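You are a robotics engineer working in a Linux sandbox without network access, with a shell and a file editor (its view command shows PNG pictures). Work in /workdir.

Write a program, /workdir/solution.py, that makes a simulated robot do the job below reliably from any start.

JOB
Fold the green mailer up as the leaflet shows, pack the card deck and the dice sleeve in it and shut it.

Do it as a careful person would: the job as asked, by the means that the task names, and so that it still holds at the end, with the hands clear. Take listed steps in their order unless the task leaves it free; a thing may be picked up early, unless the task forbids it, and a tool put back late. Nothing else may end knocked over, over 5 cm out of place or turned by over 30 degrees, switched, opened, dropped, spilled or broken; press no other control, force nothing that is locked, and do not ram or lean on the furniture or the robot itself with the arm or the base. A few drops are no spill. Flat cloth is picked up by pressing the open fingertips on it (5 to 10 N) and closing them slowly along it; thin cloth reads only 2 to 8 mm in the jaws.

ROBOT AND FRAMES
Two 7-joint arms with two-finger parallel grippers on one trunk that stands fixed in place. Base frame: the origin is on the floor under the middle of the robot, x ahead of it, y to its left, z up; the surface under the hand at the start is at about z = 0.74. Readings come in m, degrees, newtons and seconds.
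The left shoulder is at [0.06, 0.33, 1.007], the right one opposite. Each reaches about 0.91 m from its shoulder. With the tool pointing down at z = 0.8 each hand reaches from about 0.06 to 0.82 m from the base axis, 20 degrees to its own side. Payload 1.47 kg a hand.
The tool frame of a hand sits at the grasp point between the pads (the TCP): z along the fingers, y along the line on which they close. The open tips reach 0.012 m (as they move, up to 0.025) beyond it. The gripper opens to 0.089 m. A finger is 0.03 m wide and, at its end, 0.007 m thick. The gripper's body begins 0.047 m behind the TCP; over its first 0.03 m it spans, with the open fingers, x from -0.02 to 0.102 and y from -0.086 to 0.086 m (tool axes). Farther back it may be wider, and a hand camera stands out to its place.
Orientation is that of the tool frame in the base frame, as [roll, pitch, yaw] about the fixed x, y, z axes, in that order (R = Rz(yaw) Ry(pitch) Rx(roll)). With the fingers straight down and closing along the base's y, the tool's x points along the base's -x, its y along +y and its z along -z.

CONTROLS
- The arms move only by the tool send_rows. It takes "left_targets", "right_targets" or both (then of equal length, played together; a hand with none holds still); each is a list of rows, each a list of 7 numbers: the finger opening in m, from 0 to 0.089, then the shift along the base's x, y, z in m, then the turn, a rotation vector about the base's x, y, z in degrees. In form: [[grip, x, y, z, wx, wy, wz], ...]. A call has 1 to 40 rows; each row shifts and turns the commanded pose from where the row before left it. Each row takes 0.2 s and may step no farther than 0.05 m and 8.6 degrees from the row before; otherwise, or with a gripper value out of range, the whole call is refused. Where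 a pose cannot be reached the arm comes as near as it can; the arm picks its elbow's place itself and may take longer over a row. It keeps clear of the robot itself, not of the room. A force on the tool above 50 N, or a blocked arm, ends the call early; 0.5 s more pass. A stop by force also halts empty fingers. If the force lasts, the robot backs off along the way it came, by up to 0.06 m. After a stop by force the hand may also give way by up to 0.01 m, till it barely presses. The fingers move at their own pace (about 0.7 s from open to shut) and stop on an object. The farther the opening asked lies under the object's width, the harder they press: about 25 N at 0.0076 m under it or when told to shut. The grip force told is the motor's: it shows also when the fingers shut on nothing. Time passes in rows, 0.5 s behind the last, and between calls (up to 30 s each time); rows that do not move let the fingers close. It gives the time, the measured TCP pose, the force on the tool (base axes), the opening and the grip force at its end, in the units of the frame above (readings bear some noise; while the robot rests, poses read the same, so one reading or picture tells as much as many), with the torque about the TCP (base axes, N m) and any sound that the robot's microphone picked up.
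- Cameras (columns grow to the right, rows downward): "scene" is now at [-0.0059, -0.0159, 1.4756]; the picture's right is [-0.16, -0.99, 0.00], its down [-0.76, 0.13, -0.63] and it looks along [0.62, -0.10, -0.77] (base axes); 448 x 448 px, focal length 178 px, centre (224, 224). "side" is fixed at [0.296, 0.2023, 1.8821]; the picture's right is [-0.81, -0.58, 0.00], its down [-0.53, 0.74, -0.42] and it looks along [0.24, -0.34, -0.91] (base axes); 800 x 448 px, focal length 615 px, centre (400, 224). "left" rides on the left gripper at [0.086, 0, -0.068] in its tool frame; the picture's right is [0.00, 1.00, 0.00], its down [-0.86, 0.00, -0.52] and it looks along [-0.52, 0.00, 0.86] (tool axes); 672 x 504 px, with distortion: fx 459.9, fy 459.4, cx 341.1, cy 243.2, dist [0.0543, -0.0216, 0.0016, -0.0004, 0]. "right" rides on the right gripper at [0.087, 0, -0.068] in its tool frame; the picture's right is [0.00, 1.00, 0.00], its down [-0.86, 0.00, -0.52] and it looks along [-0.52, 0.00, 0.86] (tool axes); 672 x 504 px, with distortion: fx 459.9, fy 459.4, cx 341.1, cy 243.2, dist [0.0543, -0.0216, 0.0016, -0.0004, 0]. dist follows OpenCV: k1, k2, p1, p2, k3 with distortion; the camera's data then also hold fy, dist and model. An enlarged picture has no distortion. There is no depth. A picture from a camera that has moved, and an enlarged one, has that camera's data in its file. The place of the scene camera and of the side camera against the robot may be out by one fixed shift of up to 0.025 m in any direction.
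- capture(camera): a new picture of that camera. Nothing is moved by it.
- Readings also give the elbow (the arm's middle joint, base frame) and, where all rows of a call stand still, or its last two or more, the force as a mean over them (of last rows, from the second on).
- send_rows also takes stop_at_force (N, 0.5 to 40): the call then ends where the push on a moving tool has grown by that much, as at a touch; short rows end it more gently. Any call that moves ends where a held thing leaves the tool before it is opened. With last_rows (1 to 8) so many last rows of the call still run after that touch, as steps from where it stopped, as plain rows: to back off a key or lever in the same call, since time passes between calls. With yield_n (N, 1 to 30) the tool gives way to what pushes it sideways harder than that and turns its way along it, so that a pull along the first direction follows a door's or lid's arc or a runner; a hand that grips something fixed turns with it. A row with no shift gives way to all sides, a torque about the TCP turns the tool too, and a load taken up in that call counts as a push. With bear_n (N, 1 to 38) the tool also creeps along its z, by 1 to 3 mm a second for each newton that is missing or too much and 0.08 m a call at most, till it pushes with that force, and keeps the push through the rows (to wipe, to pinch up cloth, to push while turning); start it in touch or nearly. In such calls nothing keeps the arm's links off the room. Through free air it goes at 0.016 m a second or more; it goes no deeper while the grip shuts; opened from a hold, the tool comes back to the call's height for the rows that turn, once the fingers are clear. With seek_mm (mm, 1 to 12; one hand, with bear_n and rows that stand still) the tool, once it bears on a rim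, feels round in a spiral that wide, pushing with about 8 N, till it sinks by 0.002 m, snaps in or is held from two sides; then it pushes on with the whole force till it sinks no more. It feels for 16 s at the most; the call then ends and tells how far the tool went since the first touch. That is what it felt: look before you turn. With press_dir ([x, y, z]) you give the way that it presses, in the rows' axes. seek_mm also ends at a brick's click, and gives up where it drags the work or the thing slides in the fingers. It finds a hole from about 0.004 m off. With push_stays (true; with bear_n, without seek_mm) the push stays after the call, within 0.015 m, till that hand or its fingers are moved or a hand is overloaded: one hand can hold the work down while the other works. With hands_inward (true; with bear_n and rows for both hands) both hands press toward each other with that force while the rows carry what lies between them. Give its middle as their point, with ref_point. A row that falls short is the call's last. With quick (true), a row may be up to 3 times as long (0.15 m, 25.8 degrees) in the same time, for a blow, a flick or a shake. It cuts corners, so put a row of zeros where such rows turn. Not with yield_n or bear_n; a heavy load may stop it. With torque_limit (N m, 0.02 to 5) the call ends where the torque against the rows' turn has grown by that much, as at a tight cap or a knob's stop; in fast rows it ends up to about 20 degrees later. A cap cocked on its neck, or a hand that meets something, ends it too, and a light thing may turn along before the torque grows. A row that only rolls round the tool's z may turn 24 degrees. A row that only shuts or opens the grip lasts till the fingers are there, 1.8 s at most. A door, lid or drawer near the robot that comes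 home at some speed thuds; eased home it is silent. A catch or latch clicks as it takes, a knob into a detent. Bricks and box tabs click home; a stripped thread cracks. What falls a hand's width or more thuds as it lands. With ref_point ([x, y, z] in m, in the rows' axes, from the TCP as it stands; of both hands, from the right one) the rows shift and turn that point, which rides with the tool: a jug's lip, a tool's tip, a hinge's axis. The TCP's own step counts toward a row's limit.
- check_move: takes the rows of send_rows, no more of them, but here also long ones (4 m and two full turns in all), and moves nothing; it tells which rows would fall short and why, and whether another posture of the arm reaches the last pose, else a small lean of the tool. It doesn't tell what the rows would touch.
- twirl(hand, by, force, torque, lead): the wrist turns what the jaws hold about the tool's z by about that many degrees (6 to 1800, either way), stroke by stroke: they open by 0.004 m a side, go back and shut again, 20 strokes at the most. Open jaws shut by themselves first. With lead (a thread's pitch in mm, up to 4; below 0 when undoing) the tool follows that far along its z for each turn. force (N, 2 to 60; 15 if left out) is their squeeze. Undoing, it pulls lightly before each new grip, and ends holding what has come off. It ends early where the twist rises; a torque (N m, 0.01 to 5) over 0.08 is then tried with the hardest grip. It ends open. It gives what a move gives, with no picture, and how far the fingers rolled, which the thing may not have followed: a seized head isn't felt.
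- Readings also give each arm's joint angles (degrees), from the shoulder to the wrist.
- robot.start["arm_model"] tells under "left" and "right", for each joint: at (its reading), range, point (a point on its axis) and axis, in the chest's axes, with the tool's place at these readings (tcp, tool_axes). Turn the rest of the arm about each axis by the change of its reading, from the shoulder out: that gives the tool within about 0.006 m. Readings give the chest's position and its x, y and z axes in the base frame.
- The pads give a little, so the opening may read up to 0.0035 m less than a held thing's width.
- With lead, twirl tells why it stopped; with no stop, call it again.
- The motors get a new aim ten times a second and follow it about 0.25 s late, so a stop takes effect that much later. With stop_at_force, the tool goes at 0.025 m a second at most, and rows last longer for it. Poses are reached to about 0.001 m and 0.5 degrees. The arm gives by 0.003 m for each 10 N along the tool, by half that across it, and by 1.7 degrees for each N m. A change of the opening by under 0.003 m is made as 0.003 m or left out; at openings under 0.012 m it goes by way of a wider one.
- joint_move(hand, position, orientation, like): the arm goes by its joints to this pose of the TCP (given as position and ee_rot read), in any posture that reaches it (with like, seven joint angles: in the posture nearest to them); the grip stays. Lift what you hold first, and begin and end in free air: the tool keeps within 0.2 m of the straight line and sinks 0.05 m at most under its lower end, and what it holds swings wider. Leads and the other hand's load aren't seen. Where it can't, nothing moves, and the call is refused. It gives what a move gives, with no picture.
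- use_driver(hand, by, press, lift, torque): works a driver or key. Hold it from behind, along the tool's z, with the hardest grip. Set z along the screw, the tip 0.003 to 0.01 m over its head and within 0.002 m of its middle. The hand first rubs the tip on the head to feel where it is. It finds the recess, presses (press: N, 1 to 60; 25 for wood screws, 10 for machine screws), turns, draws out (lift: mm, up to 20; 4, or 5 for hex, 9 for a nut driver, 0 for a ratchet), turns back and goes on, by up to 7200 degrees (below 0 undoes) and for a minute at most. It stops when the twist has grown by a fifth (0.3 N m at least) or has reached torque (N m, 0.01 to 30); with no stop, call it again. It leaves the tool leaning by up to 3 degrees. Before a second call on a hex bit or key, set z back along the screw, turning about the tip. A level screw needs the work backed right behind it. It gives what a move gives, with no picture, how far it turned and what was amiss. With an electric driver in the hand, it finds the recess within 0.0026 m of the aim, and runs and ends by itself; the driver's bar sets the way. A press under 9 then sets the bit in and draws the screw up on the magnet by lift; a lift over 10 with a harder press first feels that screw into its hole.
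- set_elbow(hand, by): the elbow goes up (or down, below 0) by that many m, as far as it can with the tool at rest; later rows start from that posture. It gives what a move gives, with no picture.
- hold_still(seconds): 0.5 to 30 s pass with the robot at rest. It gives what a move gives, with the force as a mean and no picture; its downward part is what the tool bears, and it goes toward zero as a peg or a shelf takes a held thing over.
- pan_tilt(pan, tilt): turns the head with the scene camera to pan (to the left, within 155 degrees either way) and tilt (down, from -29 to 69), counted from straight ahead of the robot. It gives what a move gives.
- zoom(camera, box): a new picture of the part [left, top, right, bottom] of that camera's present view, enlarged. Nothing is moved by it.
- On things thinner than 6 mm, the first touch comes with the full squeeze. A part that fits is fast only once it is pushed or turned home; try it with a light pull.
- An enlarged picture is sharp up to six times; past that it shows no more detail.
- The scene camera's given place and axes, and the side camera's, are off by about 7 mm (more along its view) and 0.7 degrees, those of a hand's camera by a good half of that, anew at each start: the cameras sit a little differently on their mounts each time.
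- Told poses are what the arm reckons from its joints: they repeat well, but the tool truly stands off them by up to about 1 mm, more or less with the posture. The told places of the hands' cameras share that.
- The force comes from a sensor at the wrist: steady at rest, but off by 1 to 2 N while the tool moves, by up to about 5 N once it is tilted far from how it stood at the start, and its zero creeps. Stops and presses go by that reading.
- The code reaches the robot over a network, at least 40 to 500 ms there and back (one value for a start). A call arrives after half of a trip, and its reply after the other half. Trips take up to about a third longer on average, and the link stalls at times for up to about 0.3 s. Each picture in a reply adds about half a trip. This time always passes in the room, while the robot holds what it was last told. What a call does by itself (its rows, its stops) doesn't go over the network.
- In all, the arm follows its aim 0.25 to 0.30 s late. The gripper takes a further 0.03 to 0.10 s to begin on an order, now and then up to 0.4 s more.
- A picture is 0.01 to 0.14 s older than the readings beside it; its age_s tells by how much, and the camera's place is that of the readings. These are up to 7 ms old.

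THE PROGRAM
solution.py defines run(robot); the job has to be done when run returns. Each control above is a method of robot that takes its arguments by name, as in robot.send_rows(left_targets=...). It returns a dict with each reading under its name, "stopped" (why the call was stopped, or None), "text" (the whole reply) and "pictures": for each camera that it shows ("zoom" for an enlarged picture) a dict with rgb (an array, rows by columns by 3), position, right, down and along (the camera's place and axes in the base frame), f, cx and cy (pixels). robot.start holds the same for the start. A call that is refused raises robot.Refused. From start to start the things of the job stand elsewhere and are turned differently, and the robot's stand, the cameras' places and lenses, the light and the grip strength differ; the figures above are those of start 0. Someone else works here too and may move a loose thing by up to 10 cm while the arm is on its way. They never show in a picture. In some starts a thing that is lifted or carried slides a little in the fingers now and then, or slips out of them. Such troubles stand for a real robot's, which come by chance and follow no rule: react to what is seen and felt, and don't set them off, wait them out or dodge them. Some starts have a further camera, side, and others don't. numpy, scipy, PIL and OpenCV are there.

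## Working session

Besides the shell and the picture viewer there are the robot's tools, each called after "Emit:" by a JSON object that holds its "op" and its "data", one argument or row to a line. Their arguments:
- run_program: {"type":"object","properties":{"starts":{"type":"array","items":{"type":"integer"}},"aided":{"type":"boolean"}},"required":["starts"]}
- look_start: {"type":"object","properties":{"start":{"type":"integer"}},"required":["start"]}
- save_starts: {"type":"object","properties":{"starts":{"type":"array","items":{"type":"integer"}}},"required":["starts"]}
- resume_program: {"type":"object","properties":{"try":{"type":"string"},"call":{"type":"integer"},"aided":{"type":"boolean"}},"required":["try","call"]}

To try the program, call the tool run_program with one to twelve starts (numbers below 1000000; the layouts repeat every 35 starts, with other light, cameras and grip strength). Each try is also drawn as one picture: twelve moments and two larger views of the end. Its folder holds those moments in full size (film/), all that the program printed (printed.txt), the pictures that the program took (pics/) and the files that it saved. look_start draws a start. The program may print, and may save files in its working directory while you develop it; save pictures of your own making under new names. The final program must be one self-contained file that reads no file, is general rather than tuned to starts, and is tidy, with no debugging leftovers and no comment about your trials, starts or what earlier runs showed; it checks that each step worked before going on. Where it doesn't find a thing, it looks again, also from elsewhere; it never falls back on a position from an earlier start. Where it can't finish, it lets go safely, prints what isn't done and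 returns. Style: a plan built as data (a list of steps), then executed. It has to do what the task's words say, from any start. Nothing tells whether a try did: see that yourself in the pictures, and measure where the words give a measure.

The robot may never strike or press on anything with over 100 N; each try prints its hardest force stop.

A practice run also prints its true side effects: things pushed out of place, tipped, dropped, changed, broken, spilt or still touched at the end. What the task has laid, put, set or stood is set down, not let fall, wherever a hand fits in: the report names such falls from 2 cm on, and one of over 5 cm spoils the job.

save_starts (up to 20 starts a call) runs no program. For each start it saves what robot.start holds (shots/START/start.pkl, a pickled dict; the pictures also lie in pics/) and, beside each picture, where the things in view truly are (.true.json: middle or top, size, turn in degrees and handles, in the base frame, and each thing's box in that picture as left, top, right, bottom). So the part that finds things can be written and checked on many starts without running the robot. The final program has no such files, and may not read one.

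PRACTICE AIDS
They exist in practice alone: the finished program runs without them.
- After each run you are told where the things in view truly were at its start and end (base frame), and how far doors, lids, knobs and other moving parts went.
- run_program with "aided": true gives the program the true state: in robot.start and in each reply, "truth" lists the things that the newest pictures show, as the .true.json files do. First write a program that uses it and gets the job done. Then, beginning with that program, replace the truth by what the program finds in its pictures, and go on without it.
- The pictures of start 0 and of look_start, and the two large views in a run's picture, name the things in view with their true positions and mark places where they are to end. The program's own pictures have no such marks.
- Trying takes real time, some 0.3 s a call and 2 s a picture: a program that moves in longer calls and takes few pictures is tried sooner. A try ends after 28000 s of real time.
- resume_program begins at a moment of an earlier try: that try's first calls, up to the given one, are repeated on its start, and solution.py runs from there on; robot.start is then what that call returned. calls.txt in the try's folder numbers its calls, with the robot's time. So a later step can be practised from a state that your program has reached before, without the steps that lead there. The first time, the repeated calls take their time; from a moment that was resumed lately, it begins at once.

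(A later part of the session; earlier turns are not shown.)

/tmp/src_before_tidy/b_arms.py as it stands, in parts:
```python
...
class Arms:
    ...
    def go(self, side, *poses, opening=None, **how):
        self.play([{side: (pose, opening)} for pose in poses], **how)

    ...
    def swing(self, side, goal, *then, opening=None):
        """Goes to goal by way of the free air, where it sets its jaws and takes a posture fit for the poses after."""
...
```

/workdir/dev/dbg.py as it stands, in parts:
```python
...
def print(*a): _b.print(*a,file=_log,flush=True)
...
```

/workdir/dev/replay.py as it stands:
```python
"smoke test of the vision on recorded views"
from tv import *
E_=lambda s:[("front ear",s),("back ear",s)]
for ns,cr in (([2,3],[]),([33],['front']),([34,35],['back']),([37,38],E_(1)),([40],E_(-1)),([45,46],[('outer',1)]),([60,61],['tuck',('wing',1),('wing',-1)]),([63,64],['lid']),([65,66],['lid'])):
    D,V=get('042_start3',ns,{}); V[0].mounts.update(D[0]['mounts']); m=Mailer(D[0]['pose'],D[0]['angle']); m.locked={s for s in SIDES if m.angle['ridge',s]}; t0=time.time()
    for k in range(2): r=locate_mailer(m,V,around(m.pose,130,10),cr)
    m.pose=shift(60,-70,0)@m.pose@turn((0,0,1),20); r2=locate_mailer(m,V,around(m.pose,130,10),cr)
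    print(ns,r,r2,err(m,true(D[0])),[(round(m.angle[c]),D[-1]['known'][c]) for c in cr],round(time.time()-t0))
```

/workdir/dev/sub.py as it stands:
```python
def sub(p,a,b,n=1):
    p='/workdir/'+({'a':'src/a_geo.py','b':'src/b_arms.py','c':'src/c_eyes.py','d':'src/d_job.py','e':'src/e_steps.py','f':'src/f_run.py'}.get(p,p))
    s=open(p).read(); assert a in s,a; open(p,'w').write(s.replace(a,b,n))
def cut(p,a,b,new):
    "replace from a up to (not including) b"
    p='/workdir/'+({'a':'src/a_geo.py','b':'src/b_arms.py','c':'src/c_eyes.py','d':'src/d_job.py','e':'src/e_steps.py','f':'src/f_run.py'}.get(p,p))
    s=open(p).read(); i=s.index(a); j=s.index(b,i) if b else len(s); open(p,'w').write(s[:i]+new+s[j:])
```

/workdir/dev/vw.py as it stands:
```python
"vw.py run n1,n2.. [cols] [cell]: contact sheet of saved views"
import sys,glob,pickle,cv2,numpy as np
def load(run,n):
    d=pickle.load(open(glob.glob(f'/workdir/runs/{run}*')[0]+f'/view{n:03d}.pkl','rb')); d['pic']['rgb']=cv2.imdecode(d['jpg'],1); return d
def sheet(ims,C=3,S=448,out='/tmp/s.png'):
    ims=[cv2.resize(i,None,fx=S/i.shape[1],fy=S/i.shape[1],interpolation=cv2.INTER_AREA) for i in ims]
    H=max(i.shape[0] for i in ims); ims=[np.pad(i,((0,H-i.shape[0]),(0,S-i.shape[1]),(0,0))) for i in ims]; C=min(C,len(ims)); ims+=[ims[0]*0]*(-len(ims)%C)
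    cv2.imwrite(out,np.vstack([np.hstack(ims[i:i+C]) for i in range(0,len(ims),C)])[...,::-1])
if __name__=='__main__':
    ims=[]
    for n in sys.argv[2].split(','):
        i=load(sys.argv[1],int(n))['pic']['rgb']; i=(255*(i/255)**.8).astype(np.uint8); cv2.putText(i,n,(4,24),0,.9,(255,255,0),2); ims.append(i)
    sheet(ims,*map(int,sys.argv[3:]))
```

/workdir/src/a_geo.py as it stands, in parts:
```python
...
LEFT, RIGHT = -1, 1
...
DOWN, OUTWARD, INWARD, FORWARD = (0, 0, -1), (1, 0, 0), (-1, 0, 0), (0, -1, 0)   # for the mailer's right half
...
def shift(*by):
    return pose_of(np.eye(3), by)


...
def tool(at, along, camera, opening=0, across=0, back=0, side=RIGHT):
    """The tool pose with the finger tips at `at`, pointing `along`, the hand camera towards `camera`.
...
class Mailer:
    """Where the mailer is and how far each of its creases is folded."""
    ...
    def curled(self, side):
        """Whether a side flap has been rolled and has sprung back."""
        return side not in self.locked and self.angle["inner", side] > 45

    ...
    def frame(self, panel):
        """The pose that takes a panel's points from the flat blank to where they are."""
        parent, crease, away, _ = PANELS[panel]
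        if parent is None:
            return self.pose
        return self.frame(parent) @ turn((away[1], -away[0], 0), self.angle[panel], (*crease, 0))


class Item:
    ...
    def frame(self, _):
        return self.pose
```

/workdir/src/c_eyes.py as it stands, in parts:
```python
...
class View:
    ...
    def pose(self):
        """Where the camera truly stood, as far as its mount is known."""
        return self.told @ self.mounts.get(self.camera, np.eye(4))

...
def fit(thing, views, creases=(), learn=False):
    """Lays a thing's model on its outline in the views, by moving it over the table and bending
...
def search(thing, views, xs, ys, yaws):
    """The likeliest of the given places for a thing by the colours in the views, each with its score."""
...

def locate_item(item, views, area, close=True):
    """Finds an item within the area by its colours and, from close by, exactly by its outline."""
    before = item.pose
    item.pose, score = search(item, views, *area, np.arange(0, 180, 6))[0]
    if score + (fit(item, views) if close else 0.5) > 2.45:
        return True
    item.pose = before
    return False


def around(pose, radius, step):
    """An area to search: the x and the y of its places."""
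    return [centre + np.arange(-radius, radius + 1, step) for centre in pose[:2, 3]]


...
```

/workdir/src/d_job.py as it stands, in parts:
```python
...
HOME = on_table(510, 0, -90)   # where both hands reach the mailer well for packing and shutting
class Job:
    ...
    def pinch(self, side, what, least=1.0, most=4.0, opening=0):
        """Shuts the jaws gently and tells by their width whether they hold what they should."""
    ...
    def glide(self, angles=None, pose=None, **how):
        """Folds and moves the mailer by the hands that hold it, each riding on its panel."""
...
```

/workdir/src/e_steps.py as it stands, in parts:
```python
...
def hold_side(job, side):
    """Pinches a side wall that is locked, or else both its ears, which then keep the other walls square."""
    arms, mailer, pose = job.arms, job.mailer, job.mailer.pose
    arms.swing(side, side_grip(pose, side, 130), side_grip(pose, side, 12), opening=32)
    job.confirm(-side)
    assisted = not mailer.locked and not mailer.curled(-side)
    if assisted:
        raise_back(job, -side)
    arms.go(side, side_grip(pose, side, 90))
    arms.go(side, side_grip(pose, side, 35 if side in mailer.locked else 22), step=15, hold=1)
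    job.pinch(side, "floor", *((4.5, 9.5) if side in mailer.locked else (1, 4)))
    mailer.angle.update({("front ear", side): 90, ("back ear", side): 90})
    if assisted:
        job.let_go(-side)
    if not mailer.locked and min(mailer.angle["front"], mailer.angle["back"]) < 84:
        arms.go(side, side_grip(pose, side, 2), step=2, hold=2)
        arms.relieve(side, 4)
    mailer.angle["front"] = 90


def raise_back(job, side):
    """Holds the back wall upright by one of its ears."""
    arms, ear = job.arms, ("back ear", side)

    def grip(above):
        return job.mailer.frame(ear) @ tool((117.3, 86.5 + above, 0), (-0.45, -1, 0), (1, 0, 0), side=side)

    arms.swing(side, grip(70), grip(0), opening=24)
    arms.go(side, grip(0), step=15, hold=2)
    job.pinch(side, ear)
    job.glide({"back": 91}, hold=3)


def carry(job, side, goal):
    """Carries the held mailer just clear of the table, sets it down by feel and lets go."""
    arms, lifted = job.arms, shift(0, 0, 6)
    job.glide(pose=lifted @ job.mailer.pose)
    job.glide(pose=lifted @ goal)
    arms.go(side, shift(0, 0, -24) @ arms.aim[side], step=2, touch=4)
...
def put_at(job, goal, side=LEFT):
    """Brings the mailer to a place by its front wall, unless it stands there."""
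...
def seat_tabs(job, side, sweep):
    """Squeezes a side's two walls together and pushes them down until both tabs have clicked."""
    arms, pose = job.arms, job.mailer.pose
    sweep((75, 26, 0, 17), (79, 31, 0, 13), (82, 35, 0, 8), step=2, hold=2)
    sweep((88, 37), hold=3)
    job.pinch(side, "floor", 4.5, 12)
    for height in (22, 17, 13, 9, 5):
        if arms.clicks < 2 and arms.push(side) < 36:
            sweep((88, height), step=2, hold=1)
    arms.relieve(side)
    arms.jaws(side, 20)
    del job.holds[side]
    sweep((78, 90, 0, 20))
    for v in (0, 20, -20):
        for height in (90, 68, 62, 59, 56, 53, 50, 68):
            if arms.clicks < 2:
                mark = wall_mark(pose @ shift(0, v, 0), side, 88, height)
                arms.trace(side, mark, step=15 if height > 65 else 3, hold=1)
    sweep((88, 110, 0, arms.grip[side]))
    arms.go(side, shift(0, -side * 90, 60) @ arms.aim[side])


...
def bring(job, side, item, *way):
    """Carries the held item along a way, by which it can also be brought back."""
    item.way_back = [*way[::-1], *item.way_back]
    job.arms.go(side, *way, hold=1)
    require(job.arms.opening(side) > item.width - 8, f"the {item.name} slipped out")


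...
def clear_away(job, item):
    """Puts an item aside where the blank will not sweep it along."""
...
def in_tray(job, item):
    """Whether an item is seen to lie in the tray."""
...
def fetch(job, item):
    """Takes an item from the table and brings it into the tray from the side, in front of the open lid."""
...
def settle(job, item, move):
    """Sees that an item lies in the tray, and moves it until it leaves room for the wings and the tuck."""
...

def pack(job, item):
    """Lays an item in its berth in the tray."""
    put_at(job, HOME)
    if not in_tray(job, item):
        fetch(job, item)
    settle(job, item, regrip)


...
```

```bash
cd /workdir; for d in runs/05[236]*; do python3 - $d <<'E'
import sys,re
L=open(sys.argv[1]+'/log.txt').read().splitlines(); out=[]
for i,l in enumerate(L):
    if l.startswith('glide') and ('curl_flap' in l or 'roll_side' in l and 'carry' not in l and 'hold_' not in l and 'raise' not in l):
        if i+1<len(L) and re.search(r'[io][RL]=',L[i+1]) and re.search(r'r[RL]=',l):
            f=lambda s:' '.join(sorted(re.findall(r'\b(?:[oir][RL]|[fb]e[RL]|fr|ba)=-?\d+',s)))
            pre=[f(x) for x in L[max(0,i-12):i] if 'raise_back' in x and x.startswith('glide') or x.startswith('swing') and 'hold_side' in x and 'raise' not in x]
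            out.append(f'{pre[-1] if pre else ""} > {f(l)} > {f(L[i+1])}')
print(sys.argv[1][5:],' || '.join(out))
E
done
```

```text
052_start0  > fr=87 iR=7 oR=17 rR=8 > fr=87 iR=3 oR=86 rR=4 ||  > iL=8 oL=16 rL=8 > iL=3 rL=3
052_start12  > iR=7 oR=17 rR=8 > iR=3 oR=84 rR=19 ||  > iL=7 oL=16 rL=8 > iL=3 oL=87 rL=4
052_start13  > iR=7 oR=17 rR=8 > iR=3 oR=87 rR=4 ||  > iL=7 oL=17 rL=8 > iL=3 oL=87 rL=3
052_start14  > fr=87 iR=7 oR=17 rR=8 > fr=87 iR=3 oR=85 rR=14 ||  > iL=8 oL=16 rL=8 > iL=3 oL=87 rL=4
052_start15  > fr=87 iR=7 oR=17 rR=8 > fr=87 iR=3 oR=86 rR=3 ||  > iL=7 oL=16 rL=8 > iL=3 oL=87 rL=4
052_start16  > iR=7 oR=17 rR=8 > iR=3 oR=87 rR=4 ||  > iL=7 oL=16 rL=8 > iL=3 oL=87 rL=4
052_start2  > fr=87 iR=7 oR=18 rR=8 > feR=94 fr=87 iR=3 oR=86 rR=11 ||  > iL=8 oL=16 rL=8 > iL=3 oL=86 rL=4
052_start4  > fr=87 iR=7 oR=16 rR=8 > feR=94 fr=87 iR=3 oR=86 rR=3 ||  > iL=7 oL=17 rL=8 > iL=3 oL=87 rL=4
053_start1  > iR=8 oR=16 rR=8 > iR=3 oR=84 rR=20 ||  > iL=7 oL=16 rL=8 > iL=3 oL=86 rL=4
053_start11  > fr=87 iR=7 oR=17 rR=8 > fr=87 iR=3 oR=86 rR=3 ||  > iL=7 oL=16 rL=8 > iL=3 oL=86 rL=4
053_start12  > fr=87 iR=7 oR=17 rR=8 > fr=87 iR=3 oR=83 rR=20 ||  > iL=8 oL=16 rL=8 > iL=3 oL=87 rL=3
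053_start16  > iR=7 oR=17 rR=8 > iR=3 oR=86 rR=4 ||  > iL=7 oL=16 rL=8 > iL=3 oL=87 rL=3
053_start17  > fr=87 iR=7 oR=16 rR=8 > fr=87 iR=3 oR=87 rR=3 ||  > iL=7 oL=16 rL=8 > iL=3 rL=3
053_start18  > fr=87 iR=7 oR=17 rR=8 > fr=87 iR=3 oR=87 rR=4 ||  > iL=7 oL=16 rL=8 > iL=3 oL=87 rL=3
053_start19  > fr=87 iR=7 oR=18 rR=8 > fr=87 iR=3 oR=87 rR=3 ||  > iL=7 oL=17 rL=8 > iL=3 oL=87 rL=4
053_start4  > fr=87 iR=7 oR=16 rR=8 > fr=87 iR=3 oR=84 rR=18 ||  > iL=7 oL=16 rL=8 > iL=3 oL=87 rL=3
056_start38  > fr=87 iR=7 oR=17 rR=8 > fr=87 iR=3 oR=87 rR=3 ||  > iL=7 oL=17 rL=8 > iL=3 oL=87 rL=3
056_start40  > fr=87 iR=8 oR=17 rR=8 > fr=87 iR=3 oR=86 rR=3 ||  > iL=7 oL=16 rL=8 > iL=3 oL=87 rL=3
056_start41  > fr=87 iR=8 oR=16 rR=8 > fr=87 iR=3 oR=85 rR=18 ||  > iL=7 oL=16 rL=8 > iL=3 oL=86 rL=3
056_start42  > fr=87 iR=7 oR=17 rR=8 > fr=87 iR=3 oR=86 rR=8 ||  > iL=7 oL=17 rL=8 > iL=3 oL=87 rL=3
056_start43  > fr=87 iR=7 oR=17 rR=8 > fr=87 iR=3 oR=86 rR=4 ||  > iL=7 oL=16 rL=8 > iL=3 oL=87 rL=3
056_start44  > fr=87 iR=9 oR=15 rR=10 > fr=87 iR=10 oR=56 rR=78
056_start45  > iR=7 oR=16 rR=8 > fr=87 iR=3 oR=85 rR=5 ||  > iL=7 oL=16 rL=8 > iL=3 oL=87 rL=3
056_start70  > fr=87 iR=7 oR=17 rR=8 > fr=87 iR=3 rR=4 ||  > iL=7 oL=16 rL=8 > iL=3 oL=86 rL=4
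056_start74  > iR=8 oR=16 rR=9 > iR=3 oR=83 rR=23 ||  > iL=7 oL=16 rL=8 > iL=3 oL=87 rL=3
056_start83  > iR=8 oR=16 rR=8 > iR=3 oR=87 rR=3 ||  > iL=7 oL=17 rL=8 > iL=3 oL=87 rL=3
```

```bash
cd /workdir; ls runs/056_start44 | tr '\n' ' ' | cut -c1-900; dev/py dev/vw.py 056_start44 43,44,45,47 2 560
```

```text
calls.txt film film.png log.txt pics printed.txt solution.py state00_0.pkl state01_10.pkl state02_31.pkl state03_53.pkl state04_94.pkl state05_108.pkl state06_146.pkl state07_183.pkl state08_211.pkl state09_239.pkl state09_320.pkl state09_343.pkl state09_366.pkl view001.pkl view002.pkl view003.pkl view004.pkl view005.pkl view006.pkl view007.pkl view008.pkl view009.pkl view010.pkl view011.pkl view012.pkl view013.pkl view014.pkl view015.pkl view016.pkl view017.pkl view018.pkl view019.pkl view020.pkl view021.pkl view022.pkl view023.pkl view024.pkl view025.pkl view026.pkl view027.pkl view028.pkl view029.pkl view030.pkl view031.pkl view032.pkl view033.pkl view034.pkl view035.pkl view036.pkl view037.pkl view038.pkl view039.pkl view040.pkl view041.pkl view042.pkl view043.pkl view044.pkl view045.pkl view046.pkl view047.pkl view048.pkl view049.pkl view050.pkl view051.pkl view052.pkl view053.pkl v
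```

View /tmp/s.png

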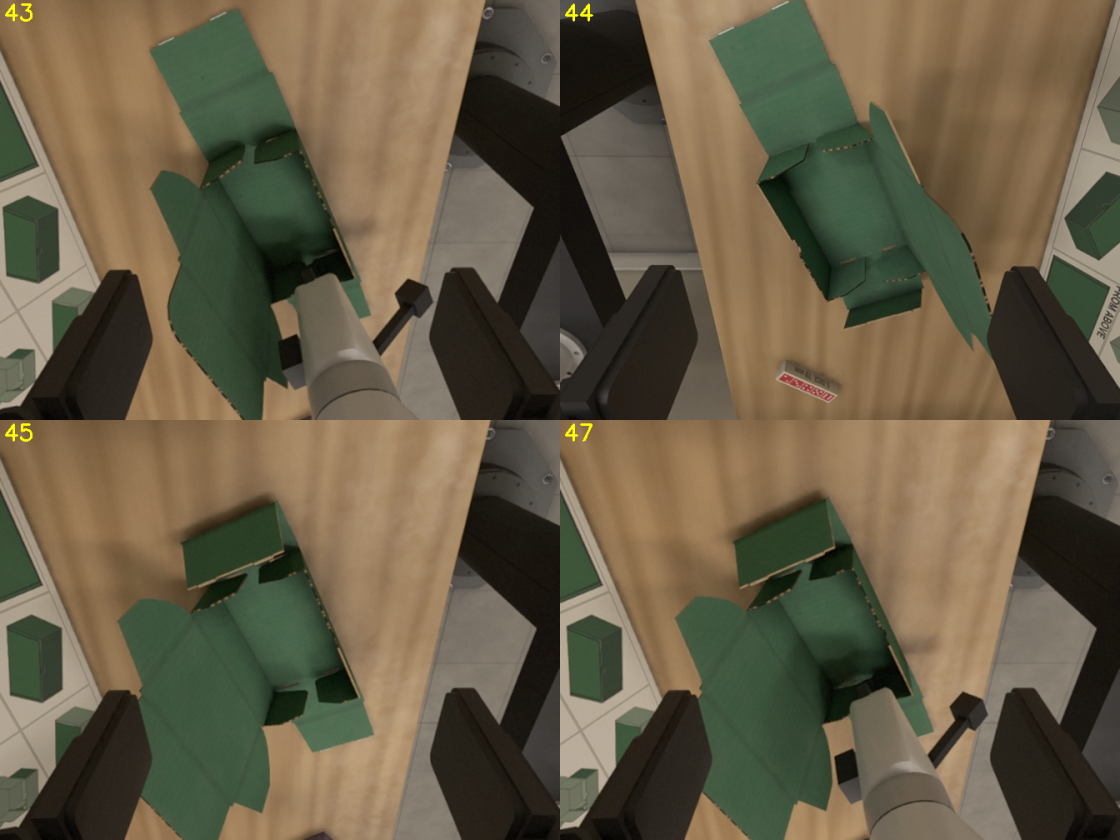

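```bash
cd /workdir; for d in runs/05[236]*; do python3 - $d <<'E'
import sys,re
L=open(sys.argv[1]+'/log.txt').read().splitlines()
i=[k for k,l in enumerate(L) if l.startswith('STEP 9')][0]
f=lambda s,p:' '.join(sorted(re.findall(r'\b(?:%s)=-?\d+'%p,s)))
rb=[k for k in range(i,len(L)) if L[k].startswith('glide') and 'raise_back' in L[k]][0]
j=[k for k in range(rb,len(L)) if re.search(r'oR=([5-9]\d)',L[k]) or 'iR=3' in L[k]][0]
print(sys.argv[1][5:],f(L[rb-1],'[fb]eR|ba'),'>',f(L[rb],'[fb]eR|ba'),'>',[f(L[k],'[fb]eR|ba') for k in range(rb+1,j) if f(L[k],'[fb]eR|ba')][-2:],'>',f(L[j],'rR'))
E
done | sort -t= -k99 | cut -c1-150
```

```text
052_start0 ba=65 beR=84 > beR=83 > ['beR=83', 'ba=91'] > rR=3
052_start12 ba=66 beR=84 > beR=82 > ['beR=83', 'ba=91'] > rR=19
052_start13 ba=64 beR=86 > beR=84 > ['beR=85', 'ba=91'] > rR=4
052_start14 ba=64 beR=84 > beR=82 > ['beR=83', 'ba=91'] > rR=14
052_start15 ba=65 beR=86 > beR=84 > ['beR=84', 'ba=91'] > rR=3
052_start16 ba=66 > beR=87 > ['beR=86', 'ba=91'] > rR=4
052_start2 ba=64 beR=84 feR=94 > beR=83 feR=94 > ['feR=94', 'feR=94'] > rR=11
052_start4 ba=65 beR=86 feR=94 > beR=84 feR=94 > ['feR=94', 'feR=94'] > rR=3
053_start1 ba=65 beR=84 > beR=82 > ['beR=84', 'ba=91'] > rR=20
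053_start11 ba=65 beR=86 > beR=84 > ['beR=84', 'ba=91'] > rR=3
053_start12 ba=64 beR=84 > beR=82 > ['beR=83', 'ba=91'] > rR=20
053_start16 ba=65 beR=86 > beR=84 > ['beR=85', 'ba=91'] > rR=4
053_start17 ba=66 beR=86 > beR=85 > ['beR=85', 'ba=91'] > rR=3
053_start18 ba=64 beR=84 > beR=83 > ['beR=84', 'ba=90'] > rR=4
053_start19 ba=65 beR=86 > beR=84 > ['beR=85', 'ba=91'] > rR=3
053_start4 ba=65 beR=84 > beR=83 > ['beR=83', 'ba=91'] > rR=18
056_start38 ba=65 beR=86 > beR=85 > ['beR=85', 'ba=91'] > rR=3
056_start40 ba=65 beR=84 > beR=83 > ['beR=83', 'ba=91'] > rR=3
056_start41 ba=63 beR=83 > beR=83 > ['beR=83', 'ba=91'] > rR=18
056_start42 ba=64 beR=83 > beR=83 > ['beR=83', 'ba=90'] > rR=8
056_start43 ba=64 beR=84 > beR=82 > ['beR=83', 'ba=91'] > rR=4
056_start44 ba=64 beR=84 > beR=82 > ['beR=83', 'ba=91'] > rR=78
056_start45 ba=64 beR=85 > beR=84 > ['beR=83', 'ba=91'] > rR=5
056_start70 ba=65 beR=86 > beR=84 > ['beR=85', 'ba=91'] > rR=3
056_start74 ba=64 beR=84 > beR=82 > ['beR=83', 'ba=91'] > rR=3
056_start83 ba=65 beR=86 > beR=84 > ['beR=84', 'ba=91'] > rR=3
```

```bash
cd /workdir; sed -n 120,160p dev/dbg.py; cat dev/res.sh dev/x_again.py dev/mk.sh dev/sub.py; sed -n '236,290p' runs/056_start44/calls.txt | cut -c1-60 | awk 'NR%3==0'
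```

```text
    steps=_plan0(job); first=0
    if _RES:
        first,st=_RES; job.__dict__.update(st['job']); job.holds=st['holds']; job.eyes.__dict__.update(st['eyes']); _A.update(st['A']); _T.update(st['T']); _N[0]=st['call']
        for k,v in st['things'].items(): getattr(job,k).__dict__.update(v)
        if 'locked' in st['job']: job.mailer.locked=st['job']['locked']
        if st['aim']: job.arms.aim=st['aim']
        job.arms.grip=st['grip']
    def wrapped(i,f):
        def attempt(job,*a):
            print(f'STEP {i} {f.__name__} call={_N[0]}')
            if not hasattr(type(job.arms.robot),'fake') and not any(isinstance(v,Item) for v in job.holds.values()): _p.dump(_state(job),open(f'state{i:02d}_{_N[0]}.pkl','wb'))
            return f(job,*a)
        return attempt
    return [(s[0],wrapped(i,s[1]),*s[2:]) for i,s in enumerate(steps)][first:_END]
_run0=run
def run(robot):
    if hasattr(type(robot),'fake'): _fake(robot)
    if _RES: robot.start.update(_RES[1]['start'])
    _run0(robot if hasattr(type(robot),'fake') else _Count(robot))
#!/bin/bash
# res.sh RUN STEP[_CALL] [extra]: debug build that resumes at that step; prints the call
cd /workdir; st=${2%_*}; f=$(ls runs/$1*/state$(printf %02d $st)_$([ "$st" = "$2" ] && echo '*' || echo ${2#*_}).pkl | sort -t_ -k3 -n | head -1)
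echo "_RES=($st,_p.loads(_64.b64decode('$(base64 -w0 $f)')))" > /tmp/res.py; dev/mk.sh d /tmp/res.py $3; echo $f
_co0=carry_out; _AG=[1]
def carry_out(job,*a,again):
    again=again or bool(_AG); _AG.clear(); return _co0(job,*a,again=again)
#!/bin/bash
# mk.sh = clean program; mk.sh d [extra files] = with the debug shim
cd /workdir; cat src/?_*.py > solution.py
if [ "$1" = d ]; then shift; cat dev/s17.py dev/dbg.py "$@" >> solution.py; fi
def sub(p,a,b,n=1):
    p='/workdir/'+({'a':'src/a_geo.py','b':'src/b_arms.py','c':'src/c_eyes.py','d':'src/d_job.py','e':'src/e_steps.py','f':'src/f_run.py'}.get(p,p))
    s=open(p).read(); assert a in s,a; open(p,'w').write(s.replace(a,b,n))
def cut(p,a,b,new):
    "replace from a up to (not including) b"
    p='/workdir/'+({'a':'src/a_geo.py','b':'src/b_arms.py','c':'src/c_eyes.py','d':'src/d_job.py','e':'src/e_steps.py','f':'src/f_run.py'}.get(p,p))
    s=open(p).read(); i=s.index(a); j=s.index(b,i) if b else len(s); open(p,'w').write(s[:i]+new+s[j:])
238 476.0 s send_rows
241 480.0 s joint_move
244 483.9 s send_rows
247 488.0 s send_rows
250 492.2 s send_rows
253 496.4 s send_rows
256 500.8 s joint_move
259 503.7 s joint_move
262 511.4 s joint_move
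265 514.8 s send_rows
268 522.4 s send_rows
271 526.7 s send_rows
274 531.8 s send_rows
277 536.1 s send_rows
280 540.8 s send_rows
283 545.7 s capture
286 552.2 s send_rows
289 557.7 s send_rows
```

```bash
cd /workdir; python3 - <<'E'
import glob,re,collections,numpy as np
D=collections.defaultdict(list)
for f in glob.glob('runs/05[2356]*/log.txt'):
    if 'start42' in f: continue
    for l in open(f):
        m=re.match(r'  item (\w+) (\w+)\S* v(\d+) (\w+) s=(\S+) q=(\S+) ?(?:err=(\S+))?',l)
        if m: D[m[1],m[2],m[4]].append((float(m[5]),float(m[6]),m[7],f[5:16],m[3]))
for k,v in sorted(D.items()):
    s=np.array([x[0] for x in v]); q=np.array([x[1] for x in v])
    print(k,len(v),'s',np.percentile(s,[0,10,50,100]).round(2),'q',np.percentile(q,[0,10,50,100]).round(2))
    if k[2]=='True' and k[1]!='find':
        for x in v:
            if x[1]<0.7 or x[2] and max(abs(float(e)) for e in x[2].split(','))>6: print('    ',x)
E
```

```text
('card', 'find', 'True') 26 s [2.59 2.64 2.72 2.88] q [0. 0. 0. 0.]
('card', 'hover', 'False') 1 s [2.26 2.26 2.26 2.26] q [0.02 0.02 0.02 0.02]
('card', 'hover', 'True') 84 s [2.67 2.88 3.08 3.28] q [0.51 0.66 0.95 1.  ]
     (2.68, 0.65, '-4.3,-1.7,-0.2', '052_start4/', '6')
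     (2.99, 0.6, '0.5,-5.5,-0.2', '052_start15', '9')
     (2.99, 0.67, '-0.5,-4.9,-0.1', '052_start15', '10')
     (2.82, 0.51, '-1.3,1.4,-0.6', '052_start15', '58')
     (2.99, 0.59, '-1.9,1.3,-0.7', '052_start15', '61')
     (3.03, 0.57, '-2.1,1.4,-0.6', '052_start15', '62')
     (3.11, 1.0, '-7.0,1.6,-0.3', '053_start12', '5')
     (3.15, 1.0, '-7.0,1.7,-0.4', '053_start12', '6')
     (2.67, 0.67, '-3.5,-1.6,-0.2', '053_start4/', '6')
     (3.12, 1.0, '-7.1,1.9,-0.3', '052_start12', '5')
     (3.13, 1.0, '-7.1,1.9,-0.3', '052_start12', '6')
     (2.94, 0.68, '-1.6,1.8,-0.5', '053_start17', '60')
     (2.92, 0.9, '-8.0,0.2,-0.6', '056_start74', '12')
     (2.97, 0.88, '-2.2,8.1,-0.3', '052_start0/', '5')
     (3.01, 0.62, '-1.0,0.8,0.6', '053_start18', '61')
     (2.95, 0.64, '1.4,2.6,-0.7', '056_start38', '5')
     (2.98, 0.69, '1.8,1.9,-0.7', '056_start38', '6')
     (2.87, 0.62, '2.1,2.4,-0.8', '056_start38', '9')
     (2.98, 0.68, '-1.2,0.3,0.1', '056_start38', '60')
     (3.14, 1.0, '-1.9,-6.8,-0.6', '056_start70', '5')
     (3.18, 1.0, '-1.9,-6.7,-0.7', '056_start70', '6')
     (3.28, 1.0, '6.1,2.4,-0.4', '056_start40', '5')
     (2.98, 0.64, '-0.1,1.4,0.3', '052_start14', '54')
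('card', 'in_tray', 'False') 25 s [0.55 0.56 0.57 0.62] q [0. 0. 0. 0.]
('card', 'in_tray', 'True') 23 s [3.09 3.09 3.13 3.19] q [0.86 0.89 0.94 1.  ]
('dice', 'find', 'True') 27 s [2.39 2.72 2.84 2.98] q [0. 0. 0. 0.]
('dice', 'hover', 'False') 1 s [0.78 0.78 0.78 0.78] q [0.22 0.22 0.22 0.22]
('dice', 'hover', 'True') 79 s [2.4  2.74 3.07 3.23] q [0.48 1.   1.   1.  ]
     (2.93, 1.0, '7.5,-4.5,0.8', '053_start16', '11')
     (2.98, 1.0, '9.2,7.5,0.6', '053_start18', '12')
     (3.14, 1.0, '6.5,-6.2,0.4', '056_start70', '8')
     (3.15, 1.0, '-0.9,-6.6,0.2', '056_start70', '9')
     (2.94, 1.0, '10.2,-10.0,0.5', '056_start44', '8')
     (2.98, 1.0, '9.7,-9.5,0.7', '056_start44', '9')
     (2.54, 0.92, '0.1,-7.1,0.1', '053_start11', '8')
     (2.49, 1.0, '13.1,-13.1,-0.2', '053_start11', '9')
     (2.59, 0.48, '-2.7,-4.7,-0.0', '053_start11', '10')
     (2.5, 1.0, '11.9,-12.8,-0.2', '053_start11', '11')
     (2.53, 1.0, '13.7,-13.2,-0.2', '053_start11', '12')
     (2.96, 1.0, '9.9,-8.9,-0.1', '053_start11', '14')
     (2.4, 1.0, '7.6,-10.6,-0.1', '053_start11', '15')
     (2.98, 1.0, '-6.4,2.3,0.4', '056_start40', '8')
     (3.1, 1.0, '-6.4,2.0,0.3', '056_start40', '9')
     (2.96, 1.0, '7.8,-4.3,0.8', '052_start16', '8')
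('dice', 'in_tray', 'False') 32 s [0.62 0.64 0.68 0.76] q [0.07 0.1  0.22 0.36]
('dice', 'in_tray', 'True') 157 s [2.51 2.58 2.74 2.93] q [0.56 0.8  0.98 1.  ]
     (2.59, 0.71, '-0.7,-16.8,0.2', '052_start4/', '63')
     (2.59, 0.71, '-0.7,-16.8,0.2', '052_start4/', '63')
     (2.59, 0.71, '-0.7,-16.8,0.2', '052_start4/', '63')
     (2.91, 0.98, '1.2,-17.5,-1.4', '052_start4/', '65')
     (2.56, 0.8, '2.2,-14.9,-2.2', '052_start4/', '69')
     (2.56, 0.8, '2.2,-14.9,-2.2', '052_start4/', '69')
     (2.66, 0.88, '0.5,9.3,-0.5', '052_start4/', '71')
     (2.73, 0.98, '-0.0,-17.0,0.2', '052_start4/', '73')
     (2.59, 0.62, '3.4,14.7,4.8', '052_start4/', '77')
     (2.59, 0.62, '3.4,14.7,4.8', '052_start4/', '77')
     (2.54, 0.56, '5.2,13.9,3.1', '052_start4/', '79')
     (2.54, 0.56, '5.2,13.9,3.1', '052_start4/', '79')
     (2.59, 0.8, '-1.7,-17.7,-0.6', '052_start15', '76')
     (2.59, 0.8, '-1.7,-17.7,-0.6', '052_start15', '76')
     (2.59, 0.8, '-1.7,-17.7,-0.6', '052_start15', '76')
     (2.69, 0.96, '-1.5,-17.4,-0.3', '052_start15', '78')
     (2.69, 0.82, '-1.2,18.5,-0.5', '052_start15', '82')
     (2.69, 0.82, '-1.2,18.5,-0.5', '052_start15', '82')
     (2.72, 0.96, '-0.9,-17.2,0.1', '052_start15', '84')
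     (2.53, 0.82, '-1.9,9.0,-0.7', '052_start13', '61')
     (2.53, 0.82, '-1.9,9.0,-0.7', '052_start13', '61')
     (2.53, 0.82, '-1.9,9.0,-0.7', '052_start13', '61')
     (2.88, 0.94, '-1.4,-19.4,-1.6', '052_start13', '63')
     (2.69, 0.96, '-1.9,-17.8,-0.6', '052_start13', '64')
     (2.55, 0.79, '-2.6,15.9,0.3', '052_start12', '63')
     (2.55, 0.79, '-2.6,15.9,0.3', '052_start12', '63')
     (2.55, 0.79, '-2.6,15.9,0.3', '052_start12', '63')
     (2.68, 0.85, '-2.2,-18.8,0.5', '052_start12', '65')
     (2.61, 0.77, '-2.7,16.6,0.4', '052_start12', '69')
     (2.61, 0.77, '-2.7,16.6,0.4', '052_start12', '69')
     (2.78, 0.96, '-1.9,-18.1,0.1', '052_start12', '71')
     (2.57, 0.88, '-0.9,8.3,-0.0', '052_start0/', '64')
     (2.57, 0.88, '-0.9,8.3,-0.0', '052_start0/', '64')
     (2.57, 0.88, '-0.9,8.3,-0.0', '052_start0/', '64')
     (2.93, 0.96, '0.9,-17.1,-1.1', '052_start0/', '66')
     (2.62, 0.81, '1.3,-18.8,-2.4', '052_start0/', '70')
     (2.62, 0.81, '1.3,-18.8,-2.4', '052_start0/', '70')
     (2.63, 0.84, '0.4,17.3,-0.6', '052_start0/', '72')
     (2.72, 0.91, '-1.0,-16.6,-0.2', '052_start0/', '74')
     (2.51, 0.76, '-1.5,18.3,-0.2', '052_start2/', '65')
     (2.51, 0.76, '-1.5,18.3,-0.2', '052_start2/', '65')
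     (2.51, 0.76, '-1.5,18.3,-0.2', '052_start2/', '65')
     (2.69, 0.84, '-1.5,-16.3,0.2', '052_start2/', '67')
     (2.58, 0.83, '-1.2,17.4,-0.7', '052_start2/', '71')
     (2.58, 0.83, '-1.2,17.4,-0.7', '052_start2/', '71')
     (2.76, 0.86, '-1.6,-16.8,0.5', '052_start2/', '73')
     (2.6, 0.9, '-1.7,9.3,-0.4', '052_start14', '61')
     (2.6, 0.9, '-1.7,9.3,-0.4', '052_start14', '61')
     (2.6, 0.9, '-1.7,9.3,-0.4', '052_start14', '61')
     (2.68, 0.95, '-1.3,-17.9,0.4', '052_start14', '63')
     (2.79, 0.84, '0.8,8.4,2.3', '056_start41', '69')
```

```bash
cd /workdir; cat > /tmp/ed.py <<'E'
from sub import *
cut('c','def locate_item','def around','''def locate_item(item, views, area, close=True):
    """Finds an item within the area by its colours and, from close by, exactly by its outline."""
    before = item.pose
    for item.pose, score in search(item, views, *area, np.arange(0, 180, 6))[:3]:
        if (fit(item, views) if close else 0.5) > max(0.4, 2.45 - score):
            return True
    item.pose = before
    return False


''')
sub('e','''    assisted = not mailer.locked and not mailer.curled(-side)
''','''    assisted = not mailer.locked
''')
sub('e','''    if not mailer.locked and min(mailer.angle["front"], mailer.angle["back"]) < 84:
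''','''    if assisted and mailer.angle["front"] < 84:
''')
cut('e','def raise_back','def carry','''def raise_back(job, side):
    """Holds the back wall upright by an ear, turned in so as not to wedge the side flap; or else by a wing."""
    if job.mailer.curled(side):
        panel, at, along, camera, angles = ("wing", side), (100, 175), (-1, -1, 0), (1, -1, 0), {"lid": 10}
    else:
        panel, at, along, camera = ("back ear", side), (117.3, 86.5), (-0.45, -1, 0), OUTWARD
        angles = {panel: 96}

    def grip(short):
        return job.mailer.frame(panel) @ tool((*at, 0), along, camera, back=-short, side=side)

    job.arms.swing(side, grip(75), grip(0), opening=24)
    job.arms.go(side, grip(0), step=15, hold=2)
    job.pinch(side, panel)
    job.glide({"back": 91, **angles}, hold=3)


''')
sub('e','''    item.way_back = [*way[::-1], *item.way_back]
''','''    item.way_back, item.seen = [*way[::-1], *item.way_back], False
''')
sub('e','''    del job.holds[side]
    arms.go(side, shift(0, 0, 70) @ arms.aim[side], step=15)
''','''    del job.holds[side]
    item.seen = True
    arms.go(side, shift(0, 0, 70) @ arms.aim[side], step=15)
''')
cut('e','def pack','# -----','''def retrieve(job, item):
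    """Moves the tray away from an item that is lost, perhaps right beside it, and puts the item aside."""
    away = RIGHT if item.pose[1, 3] > 0 else LEFT
    put_at(job, shift(0, -150 * away, 0) @ HOME, away)
    clear_away(job, item)


def pack(job, item):
    """Lays an item in its berth in the tray."""
    outside = not in_tray(job, item)
    if outside and not item.seen:
        retrieve(job, item)
    put_at(job, HOME)
    if outside:
        fetch(job, item)
    settle(job, item, regrip)


''')
E
dev/py /tmp/ed.py; grep -n 'def tool' -A12 src/a_geo.py | tail -5; cat dev/dry.py | head -60
```

```text
121-    x = unit(flip * camera - z * (flip * camera @ z))
122-    axes = np.column_stack([x, np.cross(z, x), z])
123-    return pose_of(axes, flip * at - axes @ (0, side * across, finger_reach(opening) - back))
124-
125-
"dry run of solution.py (debug build): kinematics + clearance. usage: dry.py edge bx,by,yaw deckx,y,yaw dicex,y,yaw"
import sys,pickle,numpy as np,os,cv2,re
os.chdir('/tmp'); sys.path[:0]=['/workdir','/workdir/dev']
import solution as S, geo
from scipy.spatial import cKDTree
S.print=lambda *a: print(*a) if '!!' in str(a) or 'not ' in str(a).lower() else None
st=pickle.load(open('/workdir/shots/17/start.pkl','rb')); a=sys.argv[1:]+['330','474,-71,-90','562,214,132','578,-350,0'][len(sys.argv)-1:]
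EDGE=float(a[0]); PAN=os.environ.get('PAN')
class Fake:
    Refused=ZeroDivisionError; edge=EDGE; box=eval(a[1]); items=[eval(a[2]),eval(a[3])]
    def __init__(s):
        s.start=st; s.r=dict(st); s.k={h:S.Kinematics(st,h) for h in S.SIDES}; s.q={h:np.radians(st[S.NAME[h]+'_joint angles']) for h in s.k}; s.bad={}; s.g={h:89 for h in s.k}
        s.T={h:s.k[h].forward(s.q[h][None])[0][0] for h in s.k}; s.W={}; s.r['text']='click click'; s.r['pictures']={c:dict(rgb=np.zeros((2,2,3),np.uint8)) for c in('left','right','scene')}; s.drags=0
    def fake(s,job):
        if sys._getframe(2).f_code.co_name=='drag_to_edge':
            s.drags+=1
            if s.drags==2: job.mailer.pose=S.on_table(EDGE+76,0,-90)
    def set(s,h,T,it):
        q,_=s.k[h].solve(T,s.q[h][None],it); F,P,_=s.k[h].forward(q); q=q[0]; e=np.linalg.norm((F[0]-T)[:3,3]); s.q[h]=q; n=S.NAME[h]; c=n[0]
        s.r[n+'_position']=list(T[:3,3]/1000); s.r[n+'_ee_rot']=list(S.Rotation.from_matrix(T[:3,:3]).as_euler('xyz',degrees=True)); s.T[h]=T; s.r[n+'_force']=[0,0,12]
        Q=np.degrees(q); m=np.minimum(Q-np.degrees(s.k[h].limits[:,0]),np.degrees(s.k[h].limits[:,1])-Q)
        if e>2: s.note(c+':IKERR',-e)
        if m.min()<5: s.note(f'{c}:J{m.argmin()+1}lim',m.min())
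        if Q[3]<32: s.note(c+':J4straight',Q[3])
        p,lab=geo.samples(s.g[h]); w=S.apply(T,p); P=P[0]; arm=np.vstack([np.linspace(P[3],P[4],8),np.linspace(P[4],P[6],3)]); s.W[h]=(w,lab,arm)
        t=np.hypot(np.maximum(EDGE-w[:,0],0),np.maximum(w[:,2]-740,0)); t=np.where(t==0,-np.minimum(w[:,0]-EDGE,740-w[:,2]),t); t[np.char.startswith(lab,'pad')]+=12; t[np.char.startswith(lab,'bak')]+=8
        if t.min()<4: s.note(f'{c}:{lab[t.argmin()]}/table',t.min())
        t=np.where((w[:,2]<970)&(abs(w[:,1])<330),EDGE+455+(w[:,2]-740)*.3-w[:,0],1e3)
        if t.min()<10: s.note(f'{c}:{lab[t.argmin()]}/leaflet',t.min())
        d=np.hypot(arm[:,0],arm[:,1]).min()-95
        if d<10: s.note(c+':arm/trunk',d)
        m=S._J[0].mailer
        if PAN and m.pose is not None and w[:,2].min()<1000 and 'glide' not in s.at:
            for pn,V in m.faces.items():
                poly=V[:,:2]; q=S.apply(np.linalg.inv(m.frame(pn)),w); lo=poly.min(0)-6; hi=poly.max(0)+6; k=(abs(q[:,2])<6)&(q[:,0]>lo[0])&(q[:,0]<hi[0])&(q[:,1]>lo[1])&(q[:,1]<hi[1])
                if not k.any(): continue
                d=geo.polydist(q[k],poly)
                for part in set(lab[k][d<2.4]):
                    if part[:3] not in('pad','bak'): s.note(f'{c}:{part[:3]}/{S._k(pn)}',d[lab[k]==part].min())
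        if len(s.W)==2:
            A,B=s.W[-1],s.W[1]
            if np.linalg.norm((s.T[-1]-s.T[1])[:3,3])<450:
                d,i=cKDTree(A[0][::3]).query(B[0][::3],distance_upper_bound=30)
                if d.min()<20: s.note(f"hands:{A[1][::3][i[d.argmin()]]}/{B[1][::3][d.argmin()]}",d.min())
            d=np.linalg.norm(A[2][:,None]-B[2],axis=-1).min()-110
            if d<15: s.note('arms',d)
    def note(s,k,v): s.bad[k]=min(v,s.bad.get(k,1e9))
    def flush(s):
        if s.bad: print(s.at,' '.join(f'{k}={v:.0f}' for k,v in s.bad.items()))
        s.bad={}; return dict(s.r)
    def joint_move(s,hand,position,orientation,like=None):
        h=-1 if hand=='left' else 1; s.q[h]=np.radians(like); s.at=S._where()
        s.set(h,S.pose_of(S.Rotation.from_euler('xyz',orientation,degrees=True).as_matrix(),np.array(position)*1000),10); return s.flush()
    def send_rows(s,**k):
        s.at=S._where(); R={h:k[S.NAME[h]+'_targets'] for h in s.k if S.NAME[h]+'_targets' in k}
        for i in range(len(next(iter(R.values())))):
            for h in R:
                r=R[h][i]; T=s.T[h]; s.g[h]=r[0]*1000; assert 0<=r[0]<=.089 and np.linalg.norm(r[1:4])<=.05 and np.linalg.norm(r[4:])<=8.6
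                if any(r[1:]): s.set(h,S.pose_of(S.Rotation.from_rotvec(r[4:],degrees=True).as_matrix()@T[:3,:3],T[:3,3]+np.array(r[1:4])*1000),5)
                g=s.g[h]; s.r[S.NAME[h]+'_opening']=(g+10 if g in(49,16) else g if g>5 else 6.5 if re.search('squeeze_wing|pinch.*<seat_tabs',s.at) or 'hold_side' in s.at and S._J[0].mailer.locked else 2)/1000
```

```bash
cd /workdir; cat > /tmp/ed.py <<'E'
from sub import *
cut('e','def raise_back','def carry','''def raise_back(job, side):
    """Holds the back wall upright by an ear, turned in so as not to wedge the side flap; or else by a wing."""
    if job.mailer.curled(side):
        panel, (u, v), along, camera, angles = ("wing", side), (100, 175), (-1, -1, 0), (1, -1, 0), {"lid": 10}
    else:
        panel, (u, v), along, camera = ("back ear", side), (117.3, 86.5), (-0.45, -1, 0), OUTWARD
        angles = {panel: 96}

    def grip(above):
        return job.mailer.frame(panel) @ tool((u, v + above, 0), along, camera, side=side)

    job.arms.swing(side, grip(70), grip(0), opening=24)
    job.arms.go(side, grip(0), step=15, hold=2)
    job.pinch(side, panel)
    job.glide({"back": 91, **angles}, hold=3)


''')
E
dev/py /tmp/ed.py; dev/mk.sh; dev/py dev/replay.py 2>&1 | tail -5; dev/mk.sh d; python3 dev/dry.py 330 500,0,-90 520,300,20 520,-300,20
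cat > /tmp/xc.py <<'E'
Mailer.curled=lambda s,side: side not in s.locked and s.angle['back']>50 and s.angle['back ear',-1]>50
_p0=pack
def pack(job,item):
    item.seen=False; _p0(job,item)
E
dev/mk.sh d /tmp/xc.py;  PAN=1 python3 dev/dry.py 330 500,0,-90 520,300,20 520,-300,20 | grep 'raise_back\|hold_side\|retrieve\|Could\|Not'; python3 dev/dry.py 424 550,0,-90 520,300,20 520,-300,20 | grep 'raise_back\|hold_side\|retrieve\|Could\|Not'
```

```text
[40] True True [0.3  0.14 0.5 ] [(90, 90.1), (88, 84.2)] 3
[45, 46] True True [0.8  0.59 0.05] [(90, 89.6)] 4
[60, 61] True True [0.6  0.39 0.35] [(82, 83.2), (102, 103.6), (98, 98.9)] 4
[63, 64] True True [-0.04  0.47 -0.05] [(90, 91.1)] 4
[65, 66] True True [ 0.59  0.13 -0.05] [(83, 83.8)] 3
  !! margin -477 [15, 74, 60, -23, -12, 146, 110] swing:394<raise_back<hold_side<roll_side:1071
swing:395<raise_back<hold_side<roll_side:1071 r:J4lim=-20 r:J4straight=-23
swing:401<raise_back<hold_side<roll_side:1071 r:J4lim=-12 r:J4straight=-15 r:IKERR=-54
raise_back:850<hold_side<roll_side:1071 r:IKERR=-41 r:J4straight=20
glide:689<raise_back<hold_side<roll_side:1071 r:J4lim=-56 r:J4straight=-59
hold_side<roll_side:1071 l:sbx/tu=1
hold_side<roll_side:1071 l:sbx/tu=-1 l:sbx/li=-1 l:sbx/wL=-1
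let_go:675<hold_side<roll_side:1071 r:J4lim=-54 r:J4straight=-57
hold_side<roll_side:1071 r:sbx/tu=1
hold_side<roll_side:1071 r:sbx/tu=-1 r:sbx/li=-1 r:sbx/wR=-1
  !! margin -477 [15, 74, 60, -23, -12, 146, 110] swing:394<raise_back<hold_side<roll_side:1071
swing:395<raise_back<hold_side<roll_side:1071 r:J4lim=-20 r:J4straight=-23
swing:401<raise_back<hold_side<roll_side:1071 r:J4lim=-12 r:J4straight=-15 r:IKERR=-54
raise_back:850<hold_side<roll_side:1071 r:IKERR=-41 r:J4straight=20
glide:689<raise_back<hold_side<roll_side:1071 r:J4lim=-56 r:J4straight=-59
let_go:675<hold_side<roll_side:1071 r:J4lim=-54 r:J4straight=-57
```

```bash
cd /workdir; cat > /tmp/xc.py <<'E'
Mailer.curled=lambda s,side: side not in s.locked and s.angle['back']>50 and s.angle['back ear',-1]>50
_h0=hold_side
def hold_side(job,side):
    if not job.mailer.locked: job.mailer.angle['back']=74
    _h0(job,side)
E
for al in '(-1, -1, 0), (1, -1, 0)' '(-1, -0.5, 0), (1, -2, 0)' '(-1, -0.5, 0), (-1, 2, 0)' '(-0.5, -1, 0), (1, 0, 0)' '(-1, -1, 0), (-1, 1, 0)'; do dev/mk.sh d /tmp/xc.py; sed -i "s/(-1, -1, 0), (1, -1, 0), {/$al, {/" solution.py; echo "$al"; python3 dev/dry.py 330 500,0,-90 520,300,20 520,-300,20 | grep 'raise_back\|hold_side\|retrieve\|Could\|Not'; done
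```

```text
(-1, -1, 0), (1, -1, 0)
  !! margin -2 [-8, 30, 15, 69, 33, 106, 84] swing:394<raise_back<hold_side<hold_side<roll_side:1071
swing:401<raise_back<hold_side<hold_side<roll_side:1071 r:J4straight=22
raise_back:850<hold_side<hold_side<roll_side:1071 r:J4straight=-9 r:J4lim=-6
glide:689<raise_back<hold_side<hold_side<roll_side:1071 r:J4lim=-56 r:J4straight=-59
let_go:675<hold_side<hold_side<roll_side:1071 r:J4lim=-54 r:J4straight=-57
(-1, -0.5, 0), (1, -2, 0)
(-1, -0.5, 0), (-1, 2, 0)
(-0.5, -1, 0), (1, 0, 0)
  !! margin -55 [-1, 30, 15, 62, 17, 107, 88] swing:394<raise_back<hold_side<hold_side<roll_side:1071
swing:401<raise_back<hold_side<hold_side<roll_side:1071 r:IKERR=-6 r:J4straight=29
raise_back:850<hold_side<hold_side<roll_side:1071 r:J4straight=28
(-1, -1, 0), (-1, 1, 0)
  !! margin -2 [-8, 30, 15, 69, 33, 106, -96] swing:394<raise_back<hold_side<hold_side<roll_side:1071
swing:401<raise_back<hold_side<hold_side<roll_side:1071 r:J4straight=22
raise_back:850<hold_side<hold_side<roll_side:1071 r:J4straight=-9 r:J4lim=-6
glide:689<raise_back<hold_side<hold_side<roll_side:1071 r:J4lim=-56 r:J4straight=-59
let_go:675<hold_side<hold_side<roll_side:1071 r:J4lim=-54 r:J4straight=-57
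```

```bash
cd /workdir; cat > /tmp/ed.py <<'E'
from sub import *
sub('e','(100, 175), (-1, -1, 0), (1, -1, 0), {"lid": 10}','(105, 175), (-1, -0.5, 0), (0, 1, 0), {"lid": 10}')
E
dev/py /tmp/ed.py
cat > dev/mres.py <<'E'
"mres.py RUN:STEP_CALL:END[:code] ... = debug build that resumes at whichever of these states matches the robot's time"
import sys,glob,base64,subprocess
out=['_ALL=[]']
for a in sys.argv[1:]:
    run,sc,end,*code=a.split(':',3); st,call=sc.split('_'); d=glob.glob(f'/workdir/runs/{run}')[0]
    t=[float(l.split()[1]) for l in open(d+'/calls.txt') if l.split()[:1]==[call]][0]
    out.append(f"_ALL.append(({t},{int(st)},{end},{(code or [''])[0]!r},_p.loads(_64.b64decode({base64.b64encode(open(f'{d}/state{int(st):02d}_{call}.pkl','rb').read())!r}))))")
out.append('''
_co0=carry_out; _AG=[]
def carry_out(job,*a,again):
    again=again or bool(_AG); _AG.clear(); return _co0(job,*a,again=again)
def again(): _AG.append(1)
_run1=run
def run(robot):
    global _RES,_END
    t,st,_END,code,state=min(_ALL,key=lambda a:abs(a[0]-robot.start['time_s'])); _RES=(st,state)
    exec(code,{**globals(),'S':state,'G':globals()}); _run1(robot)
''')
open('/tmp/res.py','w').write('\n'.join(out)); subprocess.run(['/workdir/dev/mk.sh','d','/tmp/res.py']+[x for x in glob.glob('/tmp/extra.py')])
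E
rm -f /tmp/extra.py; ls runs/056_start42/state1*; python3 dev/mres.py '056_start44:9_239:10' '056_start44:9_320:11:again()' "056_start42:11_437:13:S['things']['deck']['seen']=False"
```

```text
runs/056_start42/state10_321.pkl
runs/056_start42/state11_389.pkl
runs/056_start42/state11_437.pkl
runs/056_start42/state11_469.pkl
runs/056_start42/state11_485.pkl
```

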